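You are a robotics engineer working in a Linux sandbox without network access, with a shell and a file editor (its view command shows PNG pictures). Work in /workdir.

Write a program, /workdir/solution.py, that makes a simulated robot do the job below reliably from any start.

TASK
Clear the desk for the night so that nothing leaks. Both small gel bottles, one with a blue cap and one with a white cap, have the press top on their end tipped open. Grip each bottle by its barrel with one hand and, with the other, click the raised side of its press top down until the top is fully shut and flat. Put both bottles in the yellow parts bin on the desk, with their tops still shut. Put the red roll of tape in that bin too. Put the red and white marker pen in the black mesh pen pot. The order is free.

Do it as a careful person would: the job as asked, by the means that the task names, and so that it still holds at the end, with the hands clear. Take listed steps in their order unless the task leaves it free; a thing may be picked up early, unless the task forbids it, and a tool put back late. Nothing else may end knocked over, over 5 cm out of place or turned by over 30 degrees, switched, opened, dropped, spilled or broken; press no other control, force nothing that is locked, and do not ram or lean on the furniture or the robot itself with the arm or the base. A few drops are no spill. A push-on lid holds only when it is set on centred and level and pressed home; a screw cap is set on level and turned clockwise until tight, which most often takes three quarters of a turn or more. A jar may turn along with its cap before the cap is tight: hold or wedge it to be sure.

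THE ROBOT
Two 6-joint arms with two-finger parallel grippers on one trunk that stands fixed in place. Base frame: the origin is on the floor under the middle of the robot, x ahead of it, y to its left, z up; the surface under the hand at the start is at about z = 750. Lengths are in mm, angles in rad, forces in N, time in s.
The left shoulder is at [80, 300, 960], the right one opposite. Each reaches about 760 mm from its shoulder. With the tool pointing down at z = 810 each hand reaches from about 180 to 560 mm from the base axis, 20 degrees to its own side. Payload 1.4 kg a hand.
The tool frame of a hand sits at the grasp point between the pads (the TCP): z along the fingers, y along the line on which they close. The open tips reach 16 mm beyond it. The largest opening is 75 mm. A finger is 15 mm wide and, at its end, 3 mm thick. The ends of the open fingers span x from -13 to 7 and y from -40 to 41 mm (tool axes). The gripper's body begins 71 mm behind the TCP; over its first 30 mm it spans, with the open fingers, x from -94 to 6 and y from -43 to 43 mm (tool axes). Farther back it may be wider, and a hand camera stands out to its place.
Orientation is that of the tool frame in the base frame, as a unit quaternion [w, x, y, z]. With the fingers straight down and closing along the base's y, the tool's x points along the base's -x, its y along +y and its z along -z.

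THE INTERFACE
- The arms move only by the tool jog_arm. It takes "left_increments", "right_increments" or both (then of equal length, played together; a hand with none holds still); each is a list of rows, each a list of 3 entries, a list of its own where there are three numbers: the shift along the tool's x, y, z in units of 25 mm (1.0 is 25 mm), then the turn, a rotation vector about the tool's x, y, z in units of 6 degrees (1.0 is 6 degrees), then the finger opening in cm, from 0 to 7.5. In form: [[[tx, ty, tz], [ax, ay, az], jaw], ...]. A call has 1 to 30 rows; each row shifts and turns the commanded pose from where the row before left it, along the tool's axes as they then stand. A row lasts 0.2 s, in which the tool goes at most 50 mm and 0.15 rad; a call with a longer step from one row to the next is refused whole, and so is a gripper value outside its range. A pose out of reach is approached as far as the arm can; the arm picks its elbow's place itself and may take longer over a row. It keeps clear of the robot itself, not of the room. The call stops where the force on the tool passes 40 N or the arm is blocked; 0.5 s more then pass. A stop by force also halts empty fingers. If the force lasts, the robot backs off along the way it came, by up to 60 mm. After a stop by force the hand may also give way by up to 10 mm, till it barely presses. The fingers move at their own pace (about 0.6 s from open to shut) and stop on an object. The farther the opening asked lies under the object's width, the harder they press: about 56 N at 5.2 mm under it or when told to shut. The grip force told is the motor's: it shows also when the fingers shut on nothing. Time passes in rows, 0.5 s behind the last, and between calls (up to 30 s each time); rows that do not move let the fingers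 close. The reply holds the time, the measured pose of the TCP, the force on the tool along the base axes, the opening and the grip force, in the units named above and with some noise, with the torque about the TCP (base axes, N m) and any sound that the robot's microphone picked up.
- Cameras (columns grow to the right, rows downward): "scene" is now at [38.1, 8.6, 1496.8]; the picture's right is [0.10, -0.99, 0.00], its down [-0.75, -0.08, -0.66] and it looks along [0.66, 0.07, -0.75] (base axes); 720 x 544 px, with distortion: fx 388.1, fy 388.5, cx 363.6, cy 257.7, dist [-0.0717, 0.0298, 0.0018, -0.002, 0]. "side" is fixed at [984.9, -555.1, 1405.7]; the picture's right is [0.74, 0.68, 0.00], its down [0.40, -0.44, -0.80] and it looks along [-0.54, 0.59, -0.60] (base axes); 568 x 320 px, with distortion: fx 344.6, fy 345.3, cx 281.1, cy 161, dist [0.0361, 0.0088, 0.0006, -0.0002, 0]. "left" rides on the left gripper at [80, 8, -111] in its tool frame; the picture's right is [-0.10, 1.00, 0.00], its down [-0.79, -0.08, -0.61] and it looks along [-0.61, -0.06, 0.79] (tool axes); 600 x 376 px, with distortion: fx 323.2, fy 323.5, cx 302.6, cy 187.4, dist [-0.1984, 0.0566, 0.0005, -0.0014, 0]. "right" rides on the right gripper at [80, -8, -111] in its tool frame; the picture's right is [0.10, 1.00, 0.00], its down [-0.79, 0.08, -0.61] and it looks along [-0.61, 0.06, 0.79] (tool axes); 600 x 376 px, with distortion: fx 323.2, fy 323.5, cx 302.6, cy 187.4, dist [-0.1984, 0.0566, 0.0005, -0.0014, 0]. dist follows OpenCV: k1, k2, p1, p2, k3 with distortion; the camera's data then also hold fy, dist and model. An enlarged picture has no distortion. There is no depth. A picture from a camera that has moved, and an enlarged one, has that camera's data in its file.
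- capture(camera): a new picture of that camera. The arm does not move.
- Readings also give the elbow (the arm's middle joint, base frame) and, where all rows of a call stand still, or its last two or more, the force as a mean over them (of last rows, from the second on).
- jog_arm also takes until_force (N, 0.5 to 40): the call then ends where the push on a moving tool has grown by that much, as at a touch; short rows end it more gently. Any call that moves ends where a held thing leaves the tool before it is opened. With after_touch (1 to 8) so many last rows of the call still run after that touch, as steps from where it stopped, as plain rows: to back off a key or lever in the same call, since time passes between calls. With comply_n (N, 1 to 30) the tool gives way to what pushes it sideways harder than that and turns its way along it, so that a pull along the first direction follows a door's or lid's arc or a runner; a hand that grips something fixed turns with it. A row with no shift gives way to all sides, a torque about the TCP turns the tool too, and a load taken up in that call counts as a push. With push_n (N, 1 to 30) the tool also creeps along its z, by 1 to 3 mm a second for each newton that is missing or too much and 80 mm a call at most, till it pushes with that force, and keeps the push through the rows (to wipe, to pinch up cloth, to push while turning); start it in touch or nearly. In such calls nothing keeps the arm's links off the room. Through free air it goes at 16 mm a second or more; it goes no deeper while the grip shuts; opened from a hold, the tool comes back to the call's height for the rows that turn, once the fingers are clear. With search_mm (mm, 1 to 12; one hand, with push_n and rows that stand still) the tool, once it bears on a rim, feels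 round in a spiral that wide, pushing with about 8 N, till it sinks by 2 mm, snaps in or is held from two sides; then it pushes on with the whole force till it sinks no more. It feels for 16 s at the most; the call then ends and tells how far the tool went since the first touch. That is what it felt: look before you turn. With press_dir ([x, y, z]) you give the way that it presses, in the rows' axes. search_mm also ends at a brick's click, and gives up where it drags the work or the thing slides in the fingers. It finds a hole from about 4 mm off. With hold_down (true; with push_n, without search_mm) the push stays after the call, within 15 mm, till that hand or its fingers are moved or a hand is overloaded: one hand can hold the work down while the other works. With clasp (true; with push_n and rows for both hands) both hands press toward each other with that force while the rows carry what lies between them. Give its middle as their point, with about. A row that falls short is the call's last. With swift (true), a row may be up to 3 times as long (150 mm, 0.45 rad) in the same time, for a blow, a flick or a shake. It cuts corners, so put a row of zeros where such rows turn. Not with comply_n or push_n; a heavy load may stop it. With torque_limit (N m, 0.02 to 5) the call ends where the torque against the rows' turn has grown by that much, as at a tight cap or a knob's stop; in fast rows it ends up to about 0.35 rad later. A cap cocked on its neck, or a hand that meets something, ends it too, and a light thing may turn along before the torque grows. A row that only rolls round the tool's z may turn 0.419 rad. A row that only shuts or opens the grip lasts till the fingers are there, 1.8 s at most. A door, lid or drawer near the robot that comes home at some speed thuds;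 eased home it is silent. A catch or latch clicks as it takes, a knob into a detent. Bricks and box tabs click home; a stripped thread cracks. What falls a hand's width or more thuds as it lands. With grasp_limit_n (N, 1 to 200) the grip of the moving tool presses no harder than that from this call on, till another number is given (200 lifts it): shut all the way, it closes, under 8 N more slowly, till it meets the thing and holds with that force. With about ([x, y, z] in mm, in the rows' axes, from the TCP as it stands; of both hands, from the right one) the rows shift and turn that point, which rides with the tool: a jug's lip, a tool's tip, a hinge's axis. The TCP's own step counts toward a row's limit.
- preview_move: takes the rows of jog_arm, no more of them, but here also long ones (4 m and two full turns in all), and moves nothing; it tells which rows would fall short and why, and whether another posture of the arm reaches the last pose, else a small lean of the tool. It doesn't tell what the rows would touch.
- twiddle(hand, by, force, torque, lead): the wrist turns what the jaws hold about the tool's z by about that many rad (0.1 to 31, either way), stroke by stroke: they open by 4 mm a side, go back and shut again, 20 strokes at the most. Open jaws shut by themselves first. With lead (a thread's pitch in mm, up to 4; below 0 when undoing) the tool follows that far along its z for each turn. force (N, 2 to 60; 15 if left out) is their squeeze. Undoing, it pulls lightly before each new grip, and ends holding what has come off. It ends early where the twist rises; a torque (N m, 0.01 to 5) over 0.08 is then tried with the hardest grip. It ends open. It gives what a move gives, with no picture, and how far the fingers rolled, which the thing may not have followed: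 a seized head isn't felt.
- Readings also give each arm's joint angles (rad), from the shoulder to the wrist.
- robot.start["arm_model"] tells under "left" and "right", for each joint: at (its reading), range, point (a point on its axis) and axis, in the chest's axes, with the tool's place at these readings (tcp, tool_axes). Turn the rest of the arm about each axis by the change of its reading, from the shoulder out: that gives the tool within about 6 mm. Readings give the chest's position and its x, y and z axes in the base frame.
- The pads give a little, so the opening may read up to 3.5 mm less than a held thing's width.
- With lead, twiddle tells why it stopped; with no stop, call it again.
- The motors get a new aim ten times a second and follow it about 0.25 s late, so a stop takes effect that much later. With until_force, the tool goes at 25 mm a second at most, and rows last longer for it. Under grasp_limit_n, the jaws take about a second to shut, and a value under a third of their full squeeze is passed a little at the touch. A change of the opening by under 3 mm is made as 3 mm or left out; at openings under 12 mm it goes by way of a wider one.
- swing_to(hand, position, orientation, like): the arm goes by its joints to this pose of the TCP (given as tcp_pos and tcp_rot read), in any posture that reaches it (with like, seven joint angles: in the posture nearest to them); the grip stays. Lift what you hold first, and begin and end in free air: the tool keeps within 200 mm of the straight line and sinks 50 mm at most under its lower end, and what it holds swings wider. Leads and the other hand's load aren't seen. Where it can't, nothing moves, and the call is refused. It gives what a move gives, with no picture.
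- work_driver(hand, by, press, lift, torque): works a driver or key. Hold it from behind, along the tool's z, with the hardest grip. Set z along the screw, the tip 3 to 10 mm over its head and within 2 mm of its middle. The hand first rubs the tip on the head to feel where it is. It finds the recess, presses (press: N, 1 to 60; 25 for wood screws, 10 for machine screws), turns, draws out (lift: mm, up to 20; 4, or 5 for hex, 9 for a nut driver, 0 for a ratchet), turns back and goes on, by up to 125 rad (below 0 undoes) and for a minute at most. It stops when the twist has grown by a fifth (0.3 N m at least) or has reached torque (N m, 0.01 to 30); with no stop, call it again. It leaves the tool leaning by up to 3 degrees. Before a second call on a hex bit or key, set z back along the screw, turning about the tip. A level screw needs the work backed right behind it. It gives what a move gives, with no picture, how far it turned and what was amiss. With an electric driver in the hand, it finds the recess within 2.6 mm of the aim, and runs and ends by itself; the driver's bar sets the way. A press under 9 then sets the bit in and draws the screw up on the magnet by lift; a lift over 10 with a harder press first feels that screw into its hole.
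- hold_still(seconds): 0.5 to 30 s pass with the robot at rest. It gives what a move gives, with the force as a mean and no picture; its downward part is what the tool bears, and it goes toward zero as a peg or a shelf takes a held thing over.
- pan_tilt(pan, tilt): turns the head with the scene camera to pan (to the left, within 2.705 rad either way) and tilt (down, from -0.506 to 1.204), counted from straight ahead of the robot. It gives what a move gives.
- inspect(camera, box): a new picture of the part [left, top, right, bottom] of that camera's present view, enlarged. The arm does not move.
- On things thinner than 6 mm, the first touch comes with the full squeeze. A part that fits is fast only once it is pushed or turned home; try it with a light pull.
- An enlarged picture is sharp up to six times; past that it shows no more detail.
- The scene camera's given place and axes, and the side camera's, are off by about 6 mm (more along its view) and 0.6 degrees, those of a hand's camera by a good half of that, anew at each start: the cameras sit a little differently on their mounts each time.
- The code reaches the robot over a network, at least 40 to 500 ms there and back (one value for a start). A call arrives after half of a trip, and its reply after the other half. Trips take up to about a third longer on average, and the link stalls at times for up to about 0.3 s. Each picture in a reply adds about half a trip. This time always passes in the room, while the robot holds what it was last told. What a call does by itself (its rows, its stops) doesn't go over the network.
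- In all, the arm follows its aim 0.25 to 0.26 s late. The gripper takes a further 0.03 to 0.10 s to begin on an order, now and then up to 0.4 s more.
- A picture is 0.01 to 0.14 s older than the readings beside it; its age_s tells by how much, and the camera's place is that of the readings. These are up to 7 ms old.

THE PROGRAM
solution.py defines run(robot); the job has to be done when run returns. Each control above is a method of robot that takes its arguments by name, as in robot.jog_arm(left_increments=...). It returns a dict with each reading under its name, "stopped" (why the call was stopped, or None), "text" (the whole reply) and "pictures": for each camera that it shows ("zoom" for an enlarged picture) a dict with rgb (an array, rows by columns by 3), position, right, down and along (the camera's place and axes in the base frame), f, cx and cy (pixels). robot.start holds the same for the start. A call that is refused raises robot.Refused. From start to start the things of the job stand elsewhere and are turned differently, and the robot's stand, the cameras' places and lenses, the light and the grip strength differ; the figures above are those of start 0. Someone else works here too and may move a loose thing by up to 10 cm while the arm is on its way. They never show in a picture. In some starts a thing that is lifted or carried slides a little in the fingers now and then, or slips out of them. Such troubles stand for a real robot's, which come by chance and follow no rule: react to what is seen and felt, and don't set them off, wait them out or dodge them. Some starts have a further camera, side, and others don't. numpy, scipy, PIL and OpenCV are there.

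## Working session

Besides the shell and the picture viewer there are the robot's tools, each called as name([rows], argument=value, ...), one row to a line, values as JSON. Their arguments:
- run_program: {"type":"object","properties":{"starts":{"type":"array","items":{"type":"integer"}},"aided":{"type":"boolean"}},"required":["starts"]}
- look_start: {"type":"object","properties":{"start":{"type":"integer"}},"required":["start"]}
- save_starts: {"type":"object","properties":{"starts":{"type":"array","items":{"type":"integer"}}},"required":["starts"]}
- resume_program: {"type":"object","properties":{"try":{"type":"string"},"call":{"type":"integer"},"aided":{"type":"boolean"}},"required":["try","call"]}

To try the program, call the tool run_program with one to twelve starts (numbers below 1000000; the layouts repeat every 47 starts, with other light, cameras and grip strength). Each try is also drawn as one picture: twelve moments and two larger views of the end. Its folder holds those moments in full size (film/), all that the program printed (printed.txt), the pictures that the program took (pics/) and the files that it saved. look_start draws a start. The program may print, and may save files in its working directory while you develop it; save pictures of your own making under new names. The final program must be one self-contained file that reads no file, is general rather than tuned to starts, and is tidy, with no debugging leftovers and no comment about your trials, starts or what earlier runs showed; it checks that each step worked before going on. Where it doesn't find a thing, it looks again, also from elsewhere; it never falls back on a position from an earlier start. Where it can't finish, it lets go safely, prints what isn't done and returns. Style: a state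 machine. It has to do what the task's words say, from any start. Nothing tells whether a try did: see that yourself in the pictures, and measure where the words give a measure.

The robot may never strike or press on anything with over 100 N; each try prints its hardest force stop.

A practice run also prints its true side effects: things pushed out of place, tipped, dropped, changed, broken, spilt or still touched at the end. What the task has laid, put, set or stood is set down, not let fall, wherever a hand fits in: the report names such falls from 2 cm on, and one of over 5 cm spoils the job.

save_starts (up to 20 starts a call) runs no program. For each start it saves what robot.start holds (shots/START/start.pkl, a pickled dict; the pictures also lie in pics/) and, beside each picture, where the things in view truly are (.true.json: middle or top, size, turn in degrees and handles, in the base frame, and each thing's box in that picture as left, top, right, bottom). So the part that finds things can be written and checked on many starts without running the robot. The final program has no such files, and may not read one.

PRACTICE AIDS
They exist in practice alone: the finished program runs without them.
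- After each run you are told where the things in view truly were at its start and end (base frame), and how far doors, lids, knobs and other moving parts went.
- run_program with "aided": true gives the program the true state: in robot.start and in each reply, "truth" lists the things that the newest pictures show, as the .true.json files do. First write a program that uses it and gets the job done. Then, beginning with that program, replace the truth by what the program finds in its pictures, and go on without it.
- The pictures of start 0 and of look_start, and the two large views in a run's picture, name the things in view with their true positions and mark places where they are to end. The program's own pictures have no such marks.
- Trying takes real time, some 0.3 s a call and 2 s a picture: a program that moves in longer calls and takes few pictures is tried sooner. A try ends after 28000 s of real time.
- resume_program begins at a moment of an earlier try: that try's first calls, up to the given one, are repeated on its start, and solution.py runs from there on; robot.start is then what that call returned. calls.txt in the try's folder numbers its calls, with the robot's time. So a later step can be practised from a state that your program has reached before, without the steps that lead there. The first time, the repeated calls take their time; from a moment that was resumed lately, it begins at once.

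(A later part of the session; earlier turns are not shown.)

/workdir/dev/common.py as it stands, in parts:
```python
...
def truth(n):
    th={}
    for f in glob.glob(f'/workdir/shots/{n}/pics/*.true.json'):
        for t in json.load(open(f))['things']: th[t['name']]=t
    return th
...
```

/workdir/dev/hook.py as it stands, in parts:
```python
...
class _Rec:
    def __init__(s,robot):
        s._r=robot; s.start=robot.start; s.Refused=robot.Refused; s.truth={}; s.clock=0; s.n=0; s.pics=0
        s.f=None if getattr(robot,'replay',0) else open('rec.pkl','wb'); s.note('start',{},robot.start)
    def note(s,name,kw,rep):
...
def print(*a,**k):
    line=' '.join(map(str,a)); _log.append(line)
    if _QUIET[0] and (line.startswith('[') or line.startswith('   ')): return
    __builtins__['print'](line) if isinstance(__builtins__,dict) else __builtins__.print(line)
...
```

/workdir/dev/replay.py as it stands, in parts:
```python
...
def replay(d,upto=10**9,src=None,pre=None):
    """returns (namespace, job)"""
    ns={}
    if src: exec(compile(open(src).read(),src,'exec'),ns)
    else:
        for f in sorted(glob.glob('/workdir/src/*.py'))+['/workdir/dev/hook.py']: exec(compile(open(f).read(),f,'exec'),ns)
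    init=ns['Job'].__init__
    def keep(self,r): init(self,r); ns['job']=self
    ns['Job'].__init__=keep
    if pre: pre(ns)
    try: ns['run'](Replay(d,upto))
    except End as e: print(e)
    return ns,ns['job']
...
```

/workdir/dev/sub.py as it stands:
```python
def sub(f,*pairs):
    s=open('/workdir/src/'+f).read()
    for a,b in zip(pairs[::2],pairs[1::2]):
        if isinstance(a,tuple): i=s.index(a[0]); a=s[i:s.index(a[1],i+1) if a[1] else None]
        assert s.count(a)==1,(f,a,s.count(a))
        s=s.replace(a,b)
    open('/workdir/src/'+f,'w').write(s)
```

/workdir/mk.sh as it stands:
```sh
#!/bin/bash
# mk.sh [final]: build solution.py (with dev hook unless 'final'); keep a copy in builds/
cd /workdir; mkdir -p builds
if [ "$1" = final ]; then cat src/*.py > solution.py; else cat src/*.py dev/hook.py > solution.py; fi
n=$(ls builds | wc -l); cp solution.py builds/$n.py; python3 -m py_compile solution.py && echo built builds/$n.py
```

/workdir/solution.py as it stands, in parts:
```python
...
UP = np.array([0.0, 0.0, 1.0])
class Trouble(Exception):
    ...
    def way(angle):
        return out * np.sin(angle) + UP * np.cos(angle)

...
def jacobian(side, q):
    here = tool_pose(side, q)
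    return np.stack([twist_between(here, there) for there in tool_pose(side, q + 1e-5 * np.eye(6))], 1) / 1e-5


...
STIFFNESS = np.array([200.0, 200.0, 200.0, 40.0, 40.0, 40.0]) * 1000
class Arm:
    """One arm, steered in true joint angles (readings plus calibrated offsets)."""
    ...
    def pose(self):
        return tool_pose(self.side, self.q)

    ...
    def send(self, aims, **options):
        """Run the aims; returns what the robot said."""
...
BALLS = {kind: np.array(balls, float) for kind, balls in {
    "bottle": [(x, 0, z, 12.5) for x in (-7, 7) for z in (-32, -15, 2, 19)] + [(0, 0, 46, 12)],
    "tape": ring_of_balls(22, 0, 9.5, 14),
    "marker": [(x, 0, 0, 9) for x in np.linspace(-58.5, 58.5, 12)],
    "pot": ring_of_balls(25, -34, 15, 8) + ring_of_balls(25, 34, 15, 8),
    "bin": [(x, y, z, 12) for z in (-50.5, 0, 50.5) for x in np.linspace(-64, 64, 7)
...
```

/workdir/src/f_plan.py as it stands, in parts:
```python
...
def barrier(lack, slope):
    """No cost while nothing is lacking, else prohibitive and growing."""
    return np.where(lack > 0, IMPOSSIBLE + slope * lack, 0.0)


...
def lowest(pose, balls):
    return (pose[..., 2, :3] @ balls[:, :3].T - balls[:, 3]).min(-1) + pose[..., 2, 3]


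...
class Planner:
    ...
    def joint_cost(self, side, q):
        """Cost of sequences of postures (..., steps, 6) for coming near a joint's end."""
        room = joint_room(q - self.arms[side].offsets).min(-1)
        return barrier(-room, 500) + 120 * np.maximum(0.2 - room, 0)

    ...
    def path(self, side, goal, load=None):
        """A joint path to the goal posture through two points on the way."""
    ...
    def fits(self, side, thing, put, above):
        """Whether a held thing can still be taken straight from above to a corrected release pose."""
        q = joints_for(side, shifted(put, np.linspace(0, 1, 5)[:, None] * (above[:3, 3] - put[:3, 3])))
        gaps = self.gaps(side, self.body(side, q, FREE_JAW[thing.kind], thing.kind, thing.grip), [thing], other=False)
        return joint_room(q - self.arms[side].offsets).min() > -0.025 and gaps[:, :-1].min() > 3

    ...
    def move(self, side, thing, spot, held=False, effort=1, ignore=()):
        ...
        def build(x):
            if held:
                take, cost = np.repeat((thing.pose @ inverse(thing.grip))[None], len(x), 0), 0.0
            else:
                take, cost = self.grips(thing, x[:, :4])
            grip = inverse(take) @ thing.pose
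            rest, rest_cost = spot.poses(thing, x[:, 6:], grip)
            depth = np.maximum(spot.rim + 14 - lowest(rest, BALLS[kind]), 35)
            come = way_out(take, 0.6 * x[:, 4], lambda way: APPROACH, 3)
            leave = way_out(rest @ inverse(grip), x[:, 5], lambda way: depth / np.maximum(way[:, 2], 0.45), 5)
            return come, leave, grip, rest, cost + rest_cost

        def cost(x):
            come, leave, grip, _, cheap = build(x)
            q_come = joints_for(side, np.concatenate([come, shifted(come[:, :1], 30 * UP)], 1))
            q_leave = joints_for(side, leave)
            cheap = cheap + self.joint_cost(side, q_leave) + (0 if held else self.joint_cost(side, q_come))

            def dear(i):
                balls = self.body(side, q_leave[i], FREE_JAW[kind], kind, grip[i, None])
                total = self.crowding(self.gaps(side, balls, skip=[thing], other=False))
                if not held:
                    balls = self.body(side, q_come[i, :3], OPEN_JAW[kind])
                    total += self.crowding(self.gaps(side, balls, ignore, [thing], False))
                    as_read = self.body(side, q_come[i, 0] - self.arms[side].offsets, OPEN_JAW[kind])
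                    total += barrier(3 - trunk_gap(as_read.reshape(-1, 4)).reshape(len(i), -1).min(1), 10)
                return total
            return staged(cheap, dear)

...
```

View /tmp/m.png

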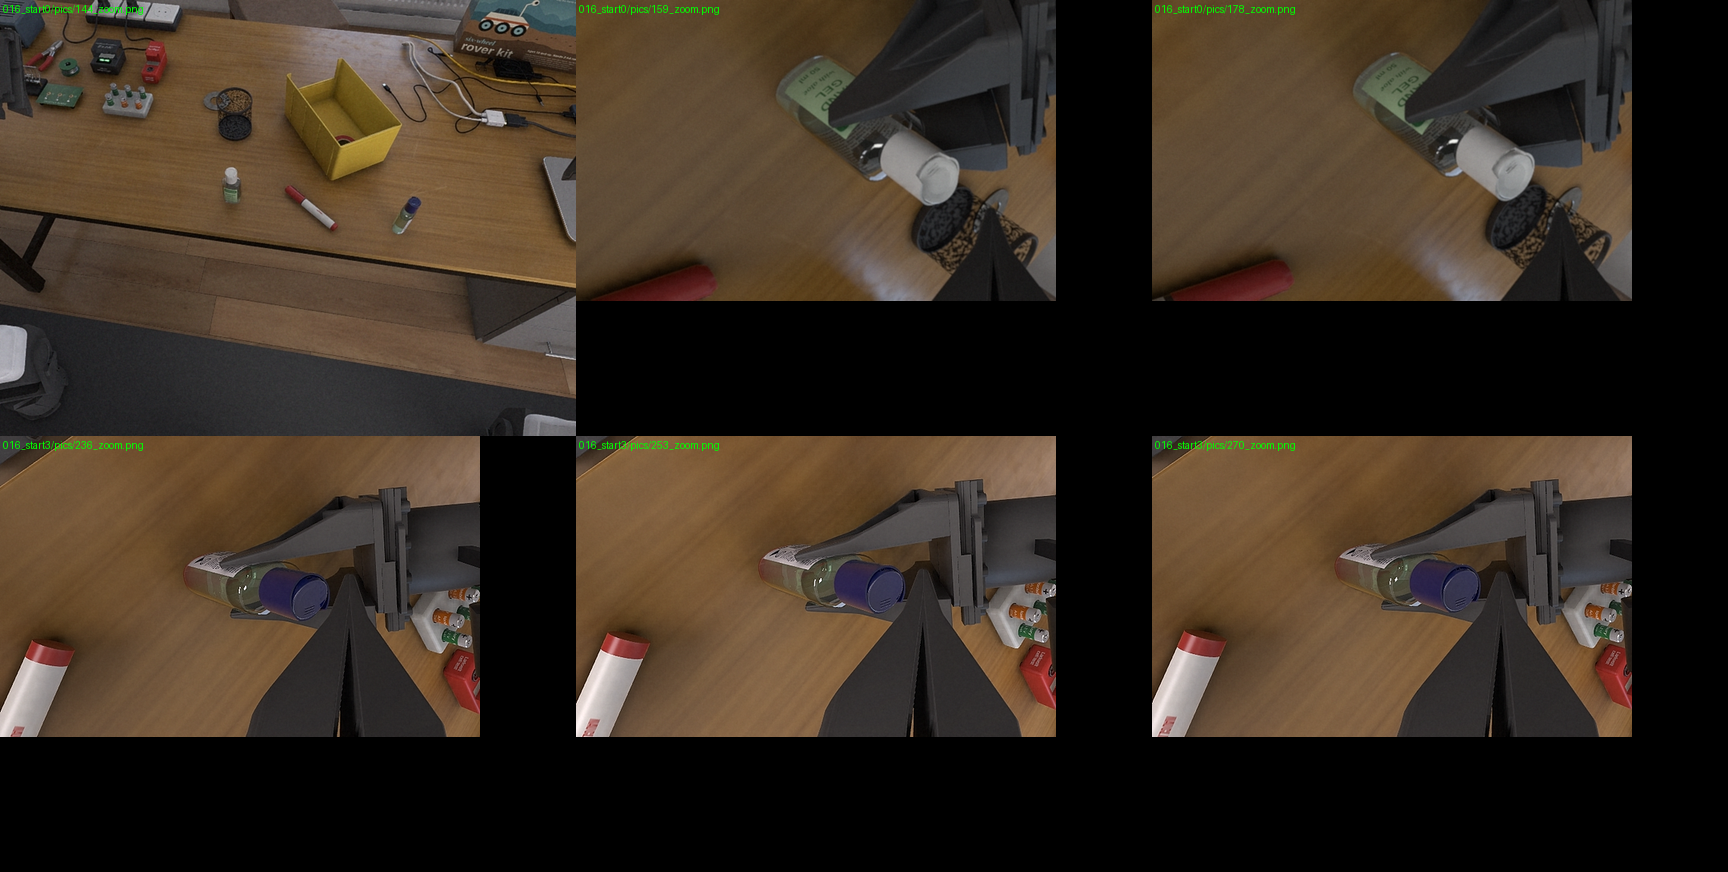

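```bash
cd /workdir && cat > /tmp/e.py <<'EOF'
import sys; sys.path.insert(0,'/workdir/dev')
from sub import sub
sub('f_plan.py',
"lambda way: depth / np.maximum(way[:, 2], 0.45), 5)","lambda way: depth / np.maximum(way[:, 2], 0.65), 9)",
"""            cheap = cheap + self.joint_cost(side, q_leave) + (0 if held else self.joint_cost(side, q_come))
""","""            cheap = cheap + self.joint_cost(side, q_leave) + (0 if held else self.joint_cost(side, q_come))
            cheap += barrier(spot.rim + 10 - lowest(leave[:, -1] @ grip, BALLS[kind]), 10)
""",
"np.linspace(0, 1, 5)[:, None] * (above","np.linspace(0, 1, 9)[:, None] * (above")
EOF
python3 /tmp/e.py && cat > dev/extra.py <<'EOF'
_puc=Arm.press_until_click
def _puc2(self):
    o='left' if self.side=='right' else 'right'
    self.robot.capture(camera=self.side); self.robot.capture(camera=o)
    start, said = self.aim, ""
    load = jacobian(self.side, self.q)[:3].T @ -UP / STIFFNESS
    p0=self.pose[:3,3]
    for force in (5.0, 9.0, 13.0, 18.0, 24.0):
        said = self.send([start + load * (force - 2), start + load * force, start + load * force])
        print('      press',force,self.pose[:3,3]-p0,self.reply[self.side+'_force'],[ (k[:2],round(v.get('now',-1),1)) for k,v in self.robot.truth.items() if 'press top' in k])
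        if "click" in said: break
    self.robot.capture(camera=self.side); self.robot.capture(camera=o)
    self.send([start])
    return "click" in said
Arm.press_until_click=_puc2
EOF
./mk.sh && cat dev/extra.py >> solution.py && cp solution.py builds/1.py
```

```text
built builds/1.py
```

run_program(starts=[3,12,5], aided=true)

```text
start 3: the program ran to its end; ended at 512 s after 277 calls; force stops 0; side effects: none; picture: runs/017_start3/film.png
truly, at the start (base frame, mm): hand gel bottle middle [556.0, -57.0, 794.0], turned 2.0 degrees; blue press top middle [556.0, -57.0, 850.0], turned to 20.0 degrees (shut 0.0, open 20.0); parts bin middle [645.0, 83.0, 812.0], turned 36.0 degrees; nearly empty gel bottle middle [396.0, 164.0, 794.0], turned -28.0 degrees; white press top middle [396.0, 164.0, 850.0], turned to 20.0 degrees (shut 0.0, open 20.0); insulating tape middle [296.0, 132.0, 759.0], turned -15.0 degrees; marker pen middle [410.0, 48.0, 759.0], turned -23.0 degrees; pen pot middle [571.0, 296.0, 799.0], turned 171.0 degrees; white gel bottle cap middle [396.0, 164.0, 836.0], turned -28.0 degrees; rechargeable battery middle [359.0, 400.0, 778.0], turned 140.0 degrees; rechargeable battery middle [385.0, 426.0, 778.0], turned 29.0 degrees; rechargeable battery middle [334.0, 426.0, 778.0], turned 103.0 degrees; rechargeable battery middle [359.0, 451.0, 778.0], turned -8.0 degrees; battery rack middle [346.0, 438.0, 761.0], turned -45.0 degrees; rechargeable battery middle [308.0, 451.0, 778.0], turned 66.0 degrees; rechargeable battery middle [334.0, 477.0, 778.0], turned -45.0 degrees
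truly, at the end (base frame, mm): hand gel bottle middle [675.0, 49.0, 798.0], turned 5.0 degrees; blue press top middle [675.0, 49.0, 854.0], turned to 0.0 degrees (shut 0.0, open 20.0); parts bin middle [643.0, 80.0, 812.0], turned 35.0 degrees; nearly empty gel bottle middle [643.0, 124.0, 798.0], turned 134.0 degrees; white press top middle [643.0, 124.0, 854.0], turned to 0.0 degrees (shut 0.0, open 20.0); insulating tape middle [603.0, 86.0, 763.0], turned 122.0 degrees; marker pen middle [560.0, 287.0, 819.0], turned 36.0 degrees; pen pot middle [571.0, 295.0, 799.0], turned 171.0 degrees; rechargeable battery middle [359.0, 400.0, 778.0], turned 140.0 degrees; rechargeable battery middle [385.0, 426.0, 778.0], turned 29.0 degrees; rechargeable battery middle [334.0, 426.0, 778.0], turned 103.0 degrees; rechargeable battery middle [359.0, 451.0, 778.0], turned -8.0 degrees; test button middle [442.0, 491.0, 786.0], slid to -0.0 (shut 0.0, open 2.0); rechargeable battery middle [308.0, 451.0, 778.0], turned 66.0 degrees; rechargeable battery middle [334.0, 477.0, 778.0], turned -45.0 degrees; battery tester lid middle [478.0, 527.0, 806.0], turned to -0.0 degrees (shut 0.0, open 125.0)
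truly, parts that move: blue press top turns from 0 (shut) to 20 (open) degrees: 20 at the start, 0 to 20 on the way, 0 at the end; white press top turns from 0 (shut) to 20 (open) degrees: 20 at the start, -0 to 20 on the way, 0 at the end; test button slides from 0 (shut) to 2 (open) mm: -0 at the start, -0 to -0 on the way, -0 at the end; battery tester lid turns from 0 (shut) to 125 (open) degrees: -0 at the start, -0 to -0 on the way, -0 at the end
.3 794.5]
[172-174 t358 cpu1] approach bl:-8,7 wh:-11,3/8(1.69) ta:-10,12 ma:-8,4/1 po:-14,6 bi:-11,6/1 w47.5
[174-182 t367 cpu0] grip bl:-8,7 ta:-10,12 ma:-8,4/1 po:-14,6 bi:-11,6/1 w22.6
[182-185 t372 cpu0] transport bl:-8,7 ta:-10,12 ma:-8,4/1 po:-14,6 bi:-11,6/1 w22.6
[185-192 t379 cpu0] set_down bl:-8,7 wh:-10,3/8(1.84) ta:-10,12 ma:-8,4/1 po:-14,6 bi:-11,6/1 w36.6
[192-195 t383 cpu1] review bl:-8,8 wh:-12,3/-2(2.26) ta:-10,12 ma:-8,4/1 po:-14,6 bi:-11,6/1
[195-195 t383 cpu5] choose Station left white bottle cost 25 at [363.9 173. ]
[195-197 t393 cpu0] approach bl:-8,7 wh:-11,3/-2(2.26) ta:-10,12 ma:-8,4/1 po:-14,6 bi:-11,6/1 w47.5
[197-203 t400 cpu0] grip bl:-8,7 wh:-11,4/-1(2.26) ta:-10,12 ma:-8,4/1 po:-14,6 bi:-11,6/1 w24.4
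      press 5.0 [ 0.  -1.5 -2.3] [-1.1, -2.7, 2.1] [('bl', 0.0), ('wh', 19.8)]
      press 9.0 [-0.8 -0.8 -3.3] [0.0, 0.2, 4.5] [('bl', 0.0), ('wh', 18.9)]
      [218] heard: click
      press 13.0 [-1.4 -1.  -5.7] [-1.1, -1.3, 5.2] [('bl', 0.0), ('wh', -0.0)]
[203-222 t419 cpu0] press bl:-9,6 wh:-11,3/-1 ta:-10,12 ma:-8,3/1 po:-15,5 bi:-12,5/1 w24.4
[222-227 t428 cpu0] let_go bl:-9,6 wh:-11,3/-1 ta:-10,12 ma:-8,3/1 po:-15,5 bi:-12,5/1 w48.3
[227-230 t433 cpu1] review bl:-10,6 wh:-14,3/-1 ta:-10,12 ma:-8,3/1 po:-15,5 bi:-12,5/1
[230-230 t433 cpu3] choose Move left white bottle cost 46 at [363.2 171.7] -> InBin [634.6 129.5 798.5]
[230-232 t440 cpu0] approach bl:-10,6 wh:-12,3/-1 ta:-10,12 ma:-8,3/1 po:-14,5 bi:-12,5/1 w48.3
[232-236 t446 cpu0] grip bl:-10,6 ta:-10,12 ma:-8,3/1 po:-14,5 bi:-12,5/1 w22.5
[236-240 t450 cpu1] transport bl:-11,6 ta:-10,12 ma:-8,3/1 po:-15,5 bi:-12,5/1 w22.5
[240-249 t462 cpu0] set_down bl:-9,6 wh:-8,6 ta:-10,12 ma:-8,3/1 po:-14,5 bi:-11,5/1 w36.4
[249-252 t467 cpu1] review bl:-9,6 wh:-13,5 ta:-10,12 ma:-8,3/1 po:-14,5 bi:-11,5/1
[252-252 t467 cpu2] choose Move right marker cost 37 at [402.1  51.1] -> InPot [562.  289.5 822.9]
[252-254 t476 cpu0] approach bl:-9,6 wh:-13,5 ta:-10,12 ma:-8,3/1 po:-14,5 bi:-11,5/1 w42.4
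[254-263 t486 cpu0] grip bl:-9,6 wh:-13,5 ta:-10,12 po:-14,5 bi:-11,5/1 w16.1
[263-267 t494 cpu2] transport bl:-10,6 wh:-13,5 ta:-10,12 po:-14,5 bi:-11,5/1 w16.1
[267-273 t503 cpu0] set_down bl:-10,6 wh:-13,5 ta:-10,12 ma:1,5,z8 po:-14,6 bi:-11,5/1 w36.0
[273-277 t511 cpu1] review bl:-10,5 wh:-13,4 ta:-10,12 ma:-34,-7,z8 po:-14,5 bi:-11,4/1
[277-277 t511 cpu0] choose 
[277-277 t511 cpu0] finish bl:-10,5 wh:-13,4 ta:-10,12 ma:-34,-7,z8 po:-14,5 bi:-11,4/1
calls 277 pictures 55 clock 511.4

start 12: the program ran to its end; ended at 601 s after 342 calls; force stops 2, the hardest at 44 N; side effects: none; picture: runs/017_start12/film.png
truly, at the start (base frame, mm): hand gel bottle middle [678.0, -110.0, 794.0], turned -117.0 degrees; blue press top middle [678.0, -110.0, 850.0], turned to 20.0 degrees (shut 0.0, open 20.0); parts bin middle [688.0, 115.0, 812.0], turned -129.0 degrees; nearly empty gel bottle middle [488.0, -31.0, 794.0], turned -65.0 degrees; white press top middle [488.0, -31.0, 850.0], turned to 20.0 degrees (shut 0.0, open 20.0); insulating tape middle [297.0, 93.0, 759.0], turned -167.0 degrees; marker pen middle [583.0, -222.0, 759.0], turned -36.0 degrees; pen pot middle [518.0, 66.0, 799.0], turned -44.0 degrees; rechargeable battery middle [395.0, 365.0, 778.0], turned 140.0 degrees; rechargeable battery middle [420.0, 390.0, 778.0], turned 29.0 degrees; rechargeable battery middle [369.0, 390.0, 778.0], turned 103.0 degrees; rechargeable battery middle [395.0, 416.0, 778.0], turned -8.0 degrees; battery rack middle [382.0, 403.0, 761.0], turned -45.0 degrees; rechargeable battery middle [344.0, 416.0, 778.0], turned 66.0 degrees; rechargeable battery middle [369.0, 441.0, 778.0], turned -45.0 degrees; test button middle [477.0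, 456.0, 786.0], slid to -0.0 (shut 0.0, open 2.0)
truly, at the end (base frame, mm): hand gel bottle middle [644.0, 211.0, 798.0], turned 40.0 degrees; blue press top middle [644.0, 211.0, 854.0], turned to 0.0 degrees (shut 0.0, open 20.0); parts bin middle [689.0, 124.0, 812.0], turned -128.0 degrees; nearly empty gel bottle middle [707.0, 125.0, 798.0], turned -94.0 degrees; white press top middle [707.0, 125.0, 854.0], turned to 0.0 degrees (shut 0.0, open 20.0); insulating tape middle [639.0, 158.0, 763.0], turned -108.0 degrees; marker pen middle [501.0, 71.0, 821.0], turned 3.0 degrees; pen pot middle [519.0, 67.0, 799.0], turned -44.0 degrees; rechargeable battery middle [369.0, 390.0, 778.0], turned 103.0 degrees; rechargeable battery middle [395.0, 416.0, 778.0], turned -8.0 degrees; rechargeable battery middle [395.0, 365.0, 778.0], turned 140.0 degrees; rechargeable battery middle [420.0, 390.0, 778.0], turned 29.0 degrees; rechargeable battery middle [344.0, 416.0, 778.0], turned 66.0 degrees; rechargeable battery middle [369.0, 441.0, 778.0], turned -45.0 degrees; test button middle [477.0, 456.0, 786.0], slid to -0.0 (shut 0.0, open 2.0); battery rack middle [382.0, 403.0, 761.0], turned -45.0 degrees
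truly, parts that move: blue press top turns from 0 (shut) to 20 (open) degrees: 20 at the start, -0 to 20 on the way, 0 at the end; white press top turns from 0 (shut) to 20 (open) degrees: 20 at the start, -0 to 20 on the way, 0 at the end; test button slides from 0 (shut) to 2 (open) mm: -0 at the start, -0 to -0 on the way, -0 at the end; battery tester lid turns from 0 (shut) to 125 (open) degrees: -0 at the start, -0 to -0 on the way, -0 at the end
.0 [-0.2  0.5 -1.3] [-1.6, 2.0, 3.0] [('bl', 18.1), ('wh', 0.0)]
      [250] heard: click
      press 13.0 [ 0.3  1.4 -5. ] [-3.8, 2.6, 2.6] [('bl', -0.0), ('wh', 0.0)]
[237-254 t441 cpu0] press bl:-1,1/-8 wh:-4,1 ta:-3,2 ma:-3,1/-0 po:-3,1 bi:-3,1/-0 w25.2
[254-259 t450 cpu0] let_go bl:-2,-0/-8 wh:-4,1 ta:-3,2 ma:-3,1/-0 po:-3,1 bi:-3,1/-0 w48.1
[259-262 t455 cpu1] review bl:-2,-0/-8 wh:-4,1 ta:-3,2 ma:-3,1/-0 po:-3,1 bi:-3,1/-0
[262-262 t455 cpu13] choose Slide left bin cost 41 at [685.  115.8] -> [629.8 140.1]
[262-265 t473 cpu1] approach bl:-2,-1/-8 wh:-4,0 ta:-3,2 ma:-2,0/-0 po:-3,1 bi:-3,0/-0 w43.7
[265-271 t480 cpu0] grip bl:-2,-1/-8 wh:-5,-1 ta:-5,-0 ma:-2,0/-0 po:-3,1 bi:-5,-2/-0 w2.7
[271-275 t486 cpu0] slide bl:-2,-1/-8 wh:-6,-1 ta:-5,-0 ma:-2,0/-0 po:-3,1 bi:-4,-2/-0 w29.8
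[275-278 t490 cpu1] review bl:-2,-1/-8 wh:-3,0 ta:-4,1 ma:-3,0/-0 po:-3,1 bi:-3,1/-1
[278-278 t490 cpu3] choose Move left blue bottle cost 61 at [430.7 -47.6] -> InBin [618.7 243.1 798.5]
[278-280 t499 cpu0] approach bl:-2,-1/-8 wh:-3,0 ta:-4,1 ma:-2,0/-0 po:-3,1 bi:-3,1/-1 w47.8
[280-287 t508 cpu0] grip wh:-3,0 ta:-4,1 ma:-2,0/-0 po:-3,1 bi:-3,1/-1 w22.6
[287-291 t514 cpu1] transport wh:-4,0 ta:-4,1 ma:-3,1/-0 po:-3,1 bi:-3,1/-1 w22.6
[291-301 t527 cpu0] set_down bl:-5,1 wh:-4,0 ta:-4,1 ma:-3,1/-0 po:-3,1 bi:-3,1/-1 w36.6
[301-304 t531 cpu1] review bl:-4,1 wh:-4,0 ta:-4,1 ma:-3,1/-0 po:-3,1 bi:-3,1/-1
[304-304 t531 cpu8] choose Slide left bin cost 32 at [633.9 146. ] -> [682.  117.1]
[304-306 t544 cpu1] approach bl:-4,1 wh:-3,0 ta:-4,1 ma:-3,0/-0 po:-3,1 bi:-4,-0/-1 w43.5
[306-311 t550 cpu0] grip bl:-7,-0 wh:-5,0 ta:-6,1 ma:-3,0/-0 po:-3,1 bi:-6,-0/0 w2.7
[311-315 t556 cpu0] slide bl:-5,-1 wh:-5,-0 ta:-5,-0 ma:-3,0/-0 po:-3,1 bi:-5,-2/-1 w29.8
[315-318 t560 cpu1] review bl:-5,1 wh:-5,1 ta:-4,1 ma:-3,0/-0 po:-3,1 bi:-3,-0/-1
[318-318 t560 cpu2] choose Move right marker cost 41 at [ 580.3 -221.5] -> InPot [513.8  63.2 823.2]
[318-320 t567 cpu0] approach bl:-5,1 wh:-5,1 ta:-4,1 ma:-2,0/-0 po:-3,1 bi:-3,0/-1 w42.2
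[320-325 t573 cpu0] grip bl:-5,1 wh:-5,1 ta:-4,1 po:-3,1 bi:-3,0/-1 w15.6
[325-329 t581 cpu2] transport bl:-4,2 wh:-4,1 ta:-4,1 po:-3,1 bi:-1,-1/-0 w15.6
[329-339 t593 cpu1] set_down bl:-4,2 wh:-4,1 ta:-4,1 ma:16,-5,z5 po:-4,0 bi:-1,-1/-1 w35.7
[339-342 t601 cpu1] review bl:-4,2 wh:-4,2 ta:-4,1 ma:16,-6,z5 po:-4,0 bi:-2,-0/-1
[342-342 t601 cpu0] choose 
[342-342 t601 cpu0] finish bl:-4,2 wh:-4,2 ta:-4,1 ma:16,-6,z5 po:-4,0 bi:-2,-0/-1
calls 342 pictures 73 clock 601.2

start 5: the program ran to its end; ended at 554 s after 288 calls; force stops 0; side effects: none; picture: runs/017_start5/film.png
truly, at the start (base frame, mm): hand gel bottle middle [637.0, -177.0, 794.0], turned -101.0 degrees; blue press top middle [637.0, -177.0, 850.0], turned to 20.0 degrees (shut 0.0, open 20.0); parts bin middle [657.0, 192.0, 812.0], turned -114.0 degrees; nearly empty gel bottle middle [520.0, 81.0, 794.0], turned 110.0 degrees; white press top middle [521.0, 81.0, 850.0], turned to 20.0 degrees (shut 0.0, open 20.0); insulating tape middle [305.0, 175.0, 759.0], turned -93.0 degrees; marker pen middle [586.0, -70.0, 759.0], turned 58.0 degrees; pen pot middle [430.0, 130.0, 799.0], turned -108.0 degrees; rechargeable battery middle [395.0, 436.0, 778.0], turned 140.0 degrees; rechargeable battery middle [420.0, 461.0, 778.0], turned 29.0 degrees; rechargeable battery middle [369.0, 461.0, 778.0], turned 103.0 degrees; battery rack middle [382.0, 474.0, 761.0], turned -45.0 degrees; rechargeable battery middle [395.0, 486.0, 778.0], turned -8.0 degrees; rechargeable battery middle [344.0, 486.0, 778.0], turned 66.0 degrees; large steel washer middle [578.0, 366.0, 752.0], turned -45.0 degrees; rechargeable battery middle [369.0, 512.0, 778.0], turned -45.0 degrees
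truly, at the end (base frame, mm): hand gel bottle middle [564.0, 86.0, 762.0], turned -49.0 degrees; blue press top middle [606.0, 122.0, 762.0], turned to 0.2 degrees (shut 0.0, open 20.0); parts bin middle [657.0, 192.0, 812.0], turned -114.0 degrees; nearly empty gel bottle middle [681.0, 186.0, 798.0], turned 167.0 degrees; white press top middle [681.0, 186.0, 854.0], turned to 0.0 degrees (shut 0.0, open 20.0); insulating tape middle [611.0, 234.0, 763.0], turned -19.0 degrees; marker pen middle [426.0, 112.0, 821.0], turned 54.0 degrees; pen pot middle [430.0, 130.0, 799.0], turned -108.0 degrees; rechargeable battery middle [395.0, 436.0, 778.0], turned 140.0 degrees; rechargeable battery middle [369.0, 461.0, 778.0], turned 103.0 degrees; rechargeable battery middle [420.0, 461.0, 778.0], turned 29.0 degrees; rechargeable battery middle [395.0, 486.0, 778.0], turned -8.0 degrees; rechargeable battery middle [344.0, 486.0, 778.0], turned 66.0 degrees; rechargeable battery middle [369.0, 512.0, 778.0], turned -45.0 degrees; battery rack middle [382.0, 474.0, 761.0], turned -45.0 degrees; test button middle [477.0, 527.0, 786.0], slid to -0.0 (shut 0.0, open 2.0)
truly, parts that move: blue press top turns from 0 (shut) to 20 (open) degrees: 20 at the start, -0 to 20 on the way, 0.2 at the end; white press top turns from 0 (shut) to 20 (open) degrees: 20 at the start, -0 to 20 on the way, 0 at the end; test button slides from 0 (shut) to 2 (open) mm: -0 at the start, -0 to -0 on the way, -0 at the end; battery tester lid turns from 0 (shut) to 125 (open) degrees: -0 at the start, -0 to -0 on the way, -0 at the end
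149 t289 cpu5] choose Station right blue bottle cost 22 at [450.5  20.7]
[149-151 t299 cpu0] approach bl:-2,3/11(1.85) wh:-3,6 ta:-5,6 ma:-3,5/1 po:-5,3 bi:-5,5/1 w48.0
[151-158 t307 cpu0] grip bl:-6,2/9(1.85) wh:-3,6 ta:-5,6 ma:-3,5/1 po:-5,3 bi:-5,5/1 w25.3
      press 5.0 [0.9 0.8 0.2] [-1.9, 1.7, 3.5] [('bl', 19.4), ('wh', 0.0)]
      [169] heard: click
      press 9.0 [ 0.7  0.2 -3.2] [-7.5, 1.9, 3.5] [('bl', -0.0), ('wh', 0.0)]
[158-173 t320 cpu0] press bl:-3,2/10 wh:-3,6 ta:-5,6 ma:-3,5/1 po:-5,3 bi:-5,5/1 w25.3
[173-178 t328 cpu0] let_go bl:-3,2/10 wh:-3,6 ta:-5,6 ma:-3,5/1 po:-5,3 bi:-5,5/1 w48.0
[178-181 t333 cpu1] review bl:-2,3/10 wh:-3,6 ta:-5,6 ma:-3,5/1 po:-5,3 bi:-5,5/1
[181-181 t333 cpu3] choose Move left blue bottle cost 45 at [455.3  23.8] -> InBin [611.4 186.3 798.5]
[181-183 t342 cpu0] approach bl:-1,4/10 wh:-3,6 ta:-5,6 ma:-3,5/1 po:-5,3 bi:-5,5/1 w47.7
[183-188 t349 cpu0] grip wh:-3,6 ta:-5,6 ma:-3,5/1 po:-5,3 bi:-5,5/1 w22.4
      [190] stopped: stopped in row 6 (left hand): the held thing left the tool; the commanded pose is now the measured one
[188-191 t354 cpu0] transport wh:-3,6 ta:-6,6 ma:-3,5/1 po:-5,3 bi:-5,5/1 w0.0
trouble: the left arm was stopped: stopped in row 6 (left hand): the held thing left the tool; the commanded pose is now the measured one
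[191-193 t358 cpu0] recover bl:? wh:-3,6 ta:-6,6 ma:-3,5/1 po:-5,3 bi:-5,5/1 w0.0
[193-194 t358 cpu1] review bl:? wh:-3,6 ta:-6,6 ma:-3,5/1 po:-5,3 bi:-5,5/1
[194-194 t358 cpu0] choose 
[194-217 t410 cpu4] search bl:? wh:-2,6 ta:-5,6 ma:-2,5/1 po:-5,3 bi:-4,5/1
[217-217 t410 cpu0] choose 
[217-240 t461 cpu4] search bl:? wh:-1,7 ta:-5,7 ma:-1,5/1 po:-4,4 bi:-4,5/1
[240-240 t461 cpu0] choose 
[240-263 t516 cpu4] search bl:? wh:-1,7 ta:-5,7 ma:-2,6/1 po:-5,4 bi:-4,6/1
[263-263 t516 cpu1] choose Move right marker cost 47 at [584.3 -64.1] -> InPot [430.2 122.3 823.2]
[263-266 t522 cpu1] approach bl:? wh:-1,7 ta:-5,7 ma:-2,6/1 po:-5,4 bi:-4,6/1 w41.9
[266-273 t530 cpu0] grip bl:? wh:-1,7 ta:-5,7 po:-5,4 bi:-4,6/1 w16.0
[273-277 t536 cpu1] transport bl:? wh:-1,8 ta:-5,7 po:-5,4 bi:-4,6/1 w15.7
[277-285 t546 cpu1] set_down bl:? wh:-1,8 ta:-5,7 ma:6,11,z3 po:-5,4 bi:-4,6/1 w35.8
[285-288 t554 cpu1] review bl:? wh:-1,8 ta:-5,7 ma:6,11,z3 po:-5,4 bi:-4,6/1
[288-288 t554 cpu0] choose 
[288-288 t554 cpu0] choose 
[288-288 t554 cpu0] choose 
not done: put the blue bottle in the bin
[288-288 t554 cpu0] finish bl:? wh:-1,8 ta:-5,7 ma:6,11,z3 po:-5,4 bi:-4,6/1
calls 288 pictures 77 clock 554.3
```

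```bash
cd /workdir && ls -la runs/017_start12 | head -12; grep -n "_QUIET" dev/hook.py | head; for s in 3 12 5; do echo == $s; grep -h -e "press " -e trouble -e stopped -e moved -e refused runs/017_start$s/printed.txt | cut -c1-150; done; grep -B4 -A5 stopped runs/017_start12/printed.txt | cut -c1-170 | head -40
```

```text
total 1500
drwxr-xr-x  4 agent agent    4096 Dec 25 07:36 .
drwxr-xr-x 21 agent agent    4096 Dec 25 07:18 ..
-rw-r--r--  1 agent agent    6698 Jan  1  1970 calls.txt
drwxr-xr-x  2 agent agent    4096 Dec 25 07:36 film
-rw-r--r--  1 agent agent 1395304 Jan  1  1970 film.png
drwxr-xr-x  2 agent agent    4096 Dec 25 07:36 pics
-rw-r--r--  1 agent agent    9555 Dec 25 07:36 printed.txt
-rw-r--r--  1 agent agent  100015 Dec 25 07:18 solution.py
61:    if _QUIET[0] and (line.startswith('[') or line.startswith('   ')): return
63:_QUIET=[False]
65:    rec=_Rec(robot); _QUIET[0]=bool(rec.f)
== 3
      press 5.0 [-1.9  1.2 -3.8] [0.9, -0.9, 2.5] [('bl', 19.6), ('wh', 20.0)]
      press 9.0 [-1.6  1.1 -4.3] [-1.7, 0.6, 4.4] [('bl', 19.4), ('wh', 20.0)]
      press 13.0 [-2.1  1.4 -5.7] [-1.4, 0.9, 5.0] [('bl', 16.6), ('wh', 20.0)]
      press 18.0 [-1.9  2.7 -8.5] [-0.8, 0.2, 6.9] [('bl', 0.1), ('wh', 20.0)]
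[116-137 t277 cpu0] press bl:-6,3/-13 wh:-11,3/8(1.27) ta:-10,12 ma:-7,4/1 po:-13,6 bi:-10,6/1 w25.5
      press 5.0 [ 0.  -1.5 -2.3] [-1.1, -2.7, 2.1] [('bl', 0.0), ('wh', 19.8)]
      press 9.0 [-0.8 -0.8 -3.3] [0.0, 0.2, 4.5] [('bl', 0.0), ('wh', 18.9)]
      press 13.0 [-1.4 -1.  -5.7] [-1.1, -1.3, 5.2] [('bl', 0.0), ('wh', -0.0)]
[203-222 t419 cpu0] press bl:-9,6 wh:-11,3/-1 ta:-10,12 ma:-8,3/1 po:-15,5 bi:-12,5/1 w24.4
== 12
      [30] stopped: stopped in row 1 (left hand): the force on the tool passed its limit at 44 N (the readings are from after the stop); the commanded
trouble: the left arm was stopped: stopped in row 1 (left hand): the force on the tool passed its limit at 44 N (the readings are from after the stop)
the tape has moved by 5 mm
trouble: the left hand did not get to the tape
the tape has moved by 72 mm
      [62] stopped: stopped in row 4 (left hand): the force on the tool passed its limit at 40 N (the readings are from after the stop); the commanded
trouble: the left arm was stopped: stopped in row 4 (left hand): the force on the tool passed its limit at 40 N (the readings are from after the stop)
the tape has moved by 8 mm
      press 5.0 [-1.3  0.9 -1.4] [1.5, -0.6, -0.4] [('bl', 20.0), ('wh', 19.7)]
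      press 9.0 [-2.9  1.8 -3.2] [0.3, -0.9, 1.9] [('bl', 20.0), ('wh', 19.7)]
      press 13.0 [-3.1  2.7 -4.9] [0.3, 0.4, 3.2] [('bl', 20.0), ('wh', 19.4)]
      press 18.0 [-3.5  2.2 -5.2] [0.6, -0.6, 4.7] [('bl', 20.0), ('wh', 17.2)]
      press 24.0 [-4.8  2.3 -8.2] [1.2, -1.1, 5.4] [('bl', 20.0), ('wh', -0.0)]
[128-154 t263 cpu1] press bl:-4,0/-3(1.98) wh:-2,1/5 ta:-3,2 ma:-3,-0/-0 po:-4,1 bi:-3,-0/-0 w24.7
      press 5.0 [-0.6  0.4 -0.9] [-1.5, 1.3, 2.0] [('bl', 19.8), ('wh', 0.0)]
      press 9.0 [-0.2  0.5 -1.3] [-1.6, 2.0, 3.0] [('bl', 18.1), ('wh', 0.0)]
      press 13.0 [ 0.3  1.4 -5. ] [-3.8, 2.6, 2.6] [('bl', -0.0), ('wh', 0.0)]
[237-254 t441 cpu0] press bl:-1,1/-8 wh:-4,1 ta:-3,2 ma:-3,1/-0 po:-3,1 bi:-3,1/-0 w25.2
== 5
      press 5.0 [-0.1 -0.1 -1.9] [1.3, 0.0, 2.7] [('bl', 20.0), ('wh', 19.6)]
      press 9.0 [-0.2 -0.4 -2.4] [0.4, 0.5, 4.8] [('bl', 20.0), ('wh', 19.4)]
      press 13.0 [-2.   0.2 -6.3] [-0.9, 0.0, 5.0] [('bl', 20.0), ('wh', -0.0)]
[73-93 t191 cpu1] press bl:-4,2/11(1.04) wh:-7,2/0 ta:-4,3 ma:-4,2/0 po:-6,1 bi:-5,2/1 w24.3
      press 5.0 [0.9 0.8 0.2] [-1.9, 1.7, 3.5] [('bl', 19.4), ('wh', 0.0)]
      press 9.0 [ 0.7  0.2 -3.2] [-7.5, 1.9, 3.5] [('bl', -0.0), ('wh', 0.0)]
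[158-173 t320 cpu0] press bl:-3,2/10 wh:-3,6 ta:-5,6 ma:-3,5/1 po:-5,3 bi:-5,5/1 w25.3
      [190] stopped: stopped in row 6 (left hand): the held thing left the tool; the commanded pose is now the measured one
trouble: the left arm was stopped: stopped in row 6 (left hand): the held thing left the tool; the commanded pose is now the measured one
[20-20 t56 cpu0] choose 
[20-21 t56 cpu1] read_labels bl:-6,3/-3(0.26) wh:-4,2/5(1.05) ta:-3,3 ma:-3,3/-0 po:-6,3 bi:-6,2/-0
[21-21 t56 cpu4] choose Move left tape cost 68 at [294.3  96.4] -> InBin [669.8 115.1 766.3]
[21-24 t65 cpu1] approach bl:-6,2/-3(0.52) wh:-4,1/5(1.34) ta:-2,2 ma:-4,2/-0 po:-5,1 bi:-6,-0/-0 w33.3
      [30] stopped: stopped in row 1 (left hand): the force on the tool passed its limit at 44 N (the readings are from after the stop); the commanded pose is now the mea
[24-31 t72 cpu0] grip bl:-6,2/-3(0.52) wh:-4,1/5(1.34) ta:-5,23 ma:-4,2/-0 po:-5,1 bi:-6,-0/-0 w33.7
trouble: the left arm was stopped: stopped in row 1 (left hand): the force on the tool passed its limit at 44 N (the readings are from after the stop); the commanded pose
[31-35 t80 cpu0] recover bl:-6,2/-3(0.52) wh:-4,1/5(1.34) ta:-1,5 ma:-4,2/-0 po:-5,1 bi:-6,-0/-0 w51.7
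the tape has moved by 5 mm
[35-37 t80 cpu1] review bl:-6,2/-3(0.58) wh:-4,1/5(1.43) ta:-4,0 ma:-5,2/-0 po:-6,1 bi:-6,-0/-0
[37-37 t80 cpu4] choose Move left tape cost 76 at [291.7  90.3] -> InBin [649.2 114.2 766. ]
[37-39 t89 cpu0] approach bl:-6,1/-3(0.58) wh:-4,1/5(1.43) ta:-3,1 ma:-4,2/-0 po:-5,1 bi:-5,-1/-0 w32.6
--
the tape has moved by 72 mm
[53-55 t106 cpu1] review bl:-6,1/-3(0.66) wh:-4,1/5(1.51) ta:-4,1 ma:-4,2/-0 po:-5,1 bi:-5,-1/-0
[55-55 t106 cpu3] choose Move left tape cost 89 at [235.8 134.9] -> InBin [645.5 144.5 773.2]
[55-59 t115 cpu1] approach bl:-6,1/-3(1.22) wh:-4,0/5(1.87) ta:-4,1 ma:-5,2/-0 po:-5,1 bi:-6,-1/-0 w32.6
      [62] stopped: stopped in row 4 (left hand): the force on the tool passed its limit at 40 N (the readings are from after the stop); the commanded pose is now the mea
[59-63 t121 cpu0] grip bl:-6,1/-3(1.22) wh:-4,0/5(1.87) ta:-4,1 ma:-5,2/-0 po:-5,1 bi:-6,-1/-0 w32.6
trouble: the left arm was stopped: stopped in row 4 (left hand): the force on the tool passed its limit at 40 N (the readings are from after the stop); the commanded pose
[63-67 t129 cpu0] recover bl:-6,1/-3(1.22) wh:-4,0/5(1.87) ta:4,-0 ma:-5,2/-0 po:-5,1 bi:-6,-1/-0 w50.7
the tape has moved by 8 mm
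[67-69 t129 cpu1] review bl:-6,1/-3(1.29) wh:-4,0/5(1.95) ta:-4,0 ma:-5,2/-0 po:-5,1 bi:-6,-1/-0
[69-69 t129 cpu4] choose Move left tape cost 81 at [227.9 135.4] -> InBin [637.7 142.9 769.2]
[69-72 t138 cpu1] approach bl:-7,1/-3(1.58) wh:-4,0/5(2.08) ta:-4,0 ma:-5,1/-0 po:-5,1 bi:-6,-1/-0 w32.6
```

```bash
cd /workdir && sed -i "s/getattr(robot,'replay',0)/type(robot).__name__=='Replay'/" dev/hook.py && python3 - <<'EOF'
import glob,os,cv2,numpy as np
# pairs of hand pictures taken in a row = before/after press
ims=[]
for s in (3,12,5):
    fs=sorted(glob.glob('runs/017_start%d/pics/*.png'%s),key=lambda p:int(os.path.basename(p).split('_')[0]))
    calls=[l.split() for l in open('runs/017_start%d/calls.txt'%s)]
    pc=[int(c[0]) for c in calls if c[-1] in('capture','inspect')]
    fs=[f for f in fs if '/000_' not in f]
    print(len(pc),len(fs))
    pairs=[i for i in range(len(pc)-1) if pc[i+1]==pc[i]+1 and 'zoom' not in fs[i] and 'zoom' not in fs[i+1] and 'scene' not in fs[i]]
    for i in pairs[1::2]:
        for f in fs[i:i+2]:
            im=cv2.imread(f)[40:300,150:450]; im=cv2.resize(im,None,fx=1.4,fy=1.4); cv2.putText(im,f[9:],(3,12),0,.45,(0,255,0)); ims.append(im)
while len(ims)%4: ims.append(0*ims[0])
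cv2.imwrite('/tmp/m.png',np.vstack([np.hstack(ims[i:i+4]) for i in range(0,len(ims),4)]))
EOF
```

```text
54 54
72 72
76 76
```

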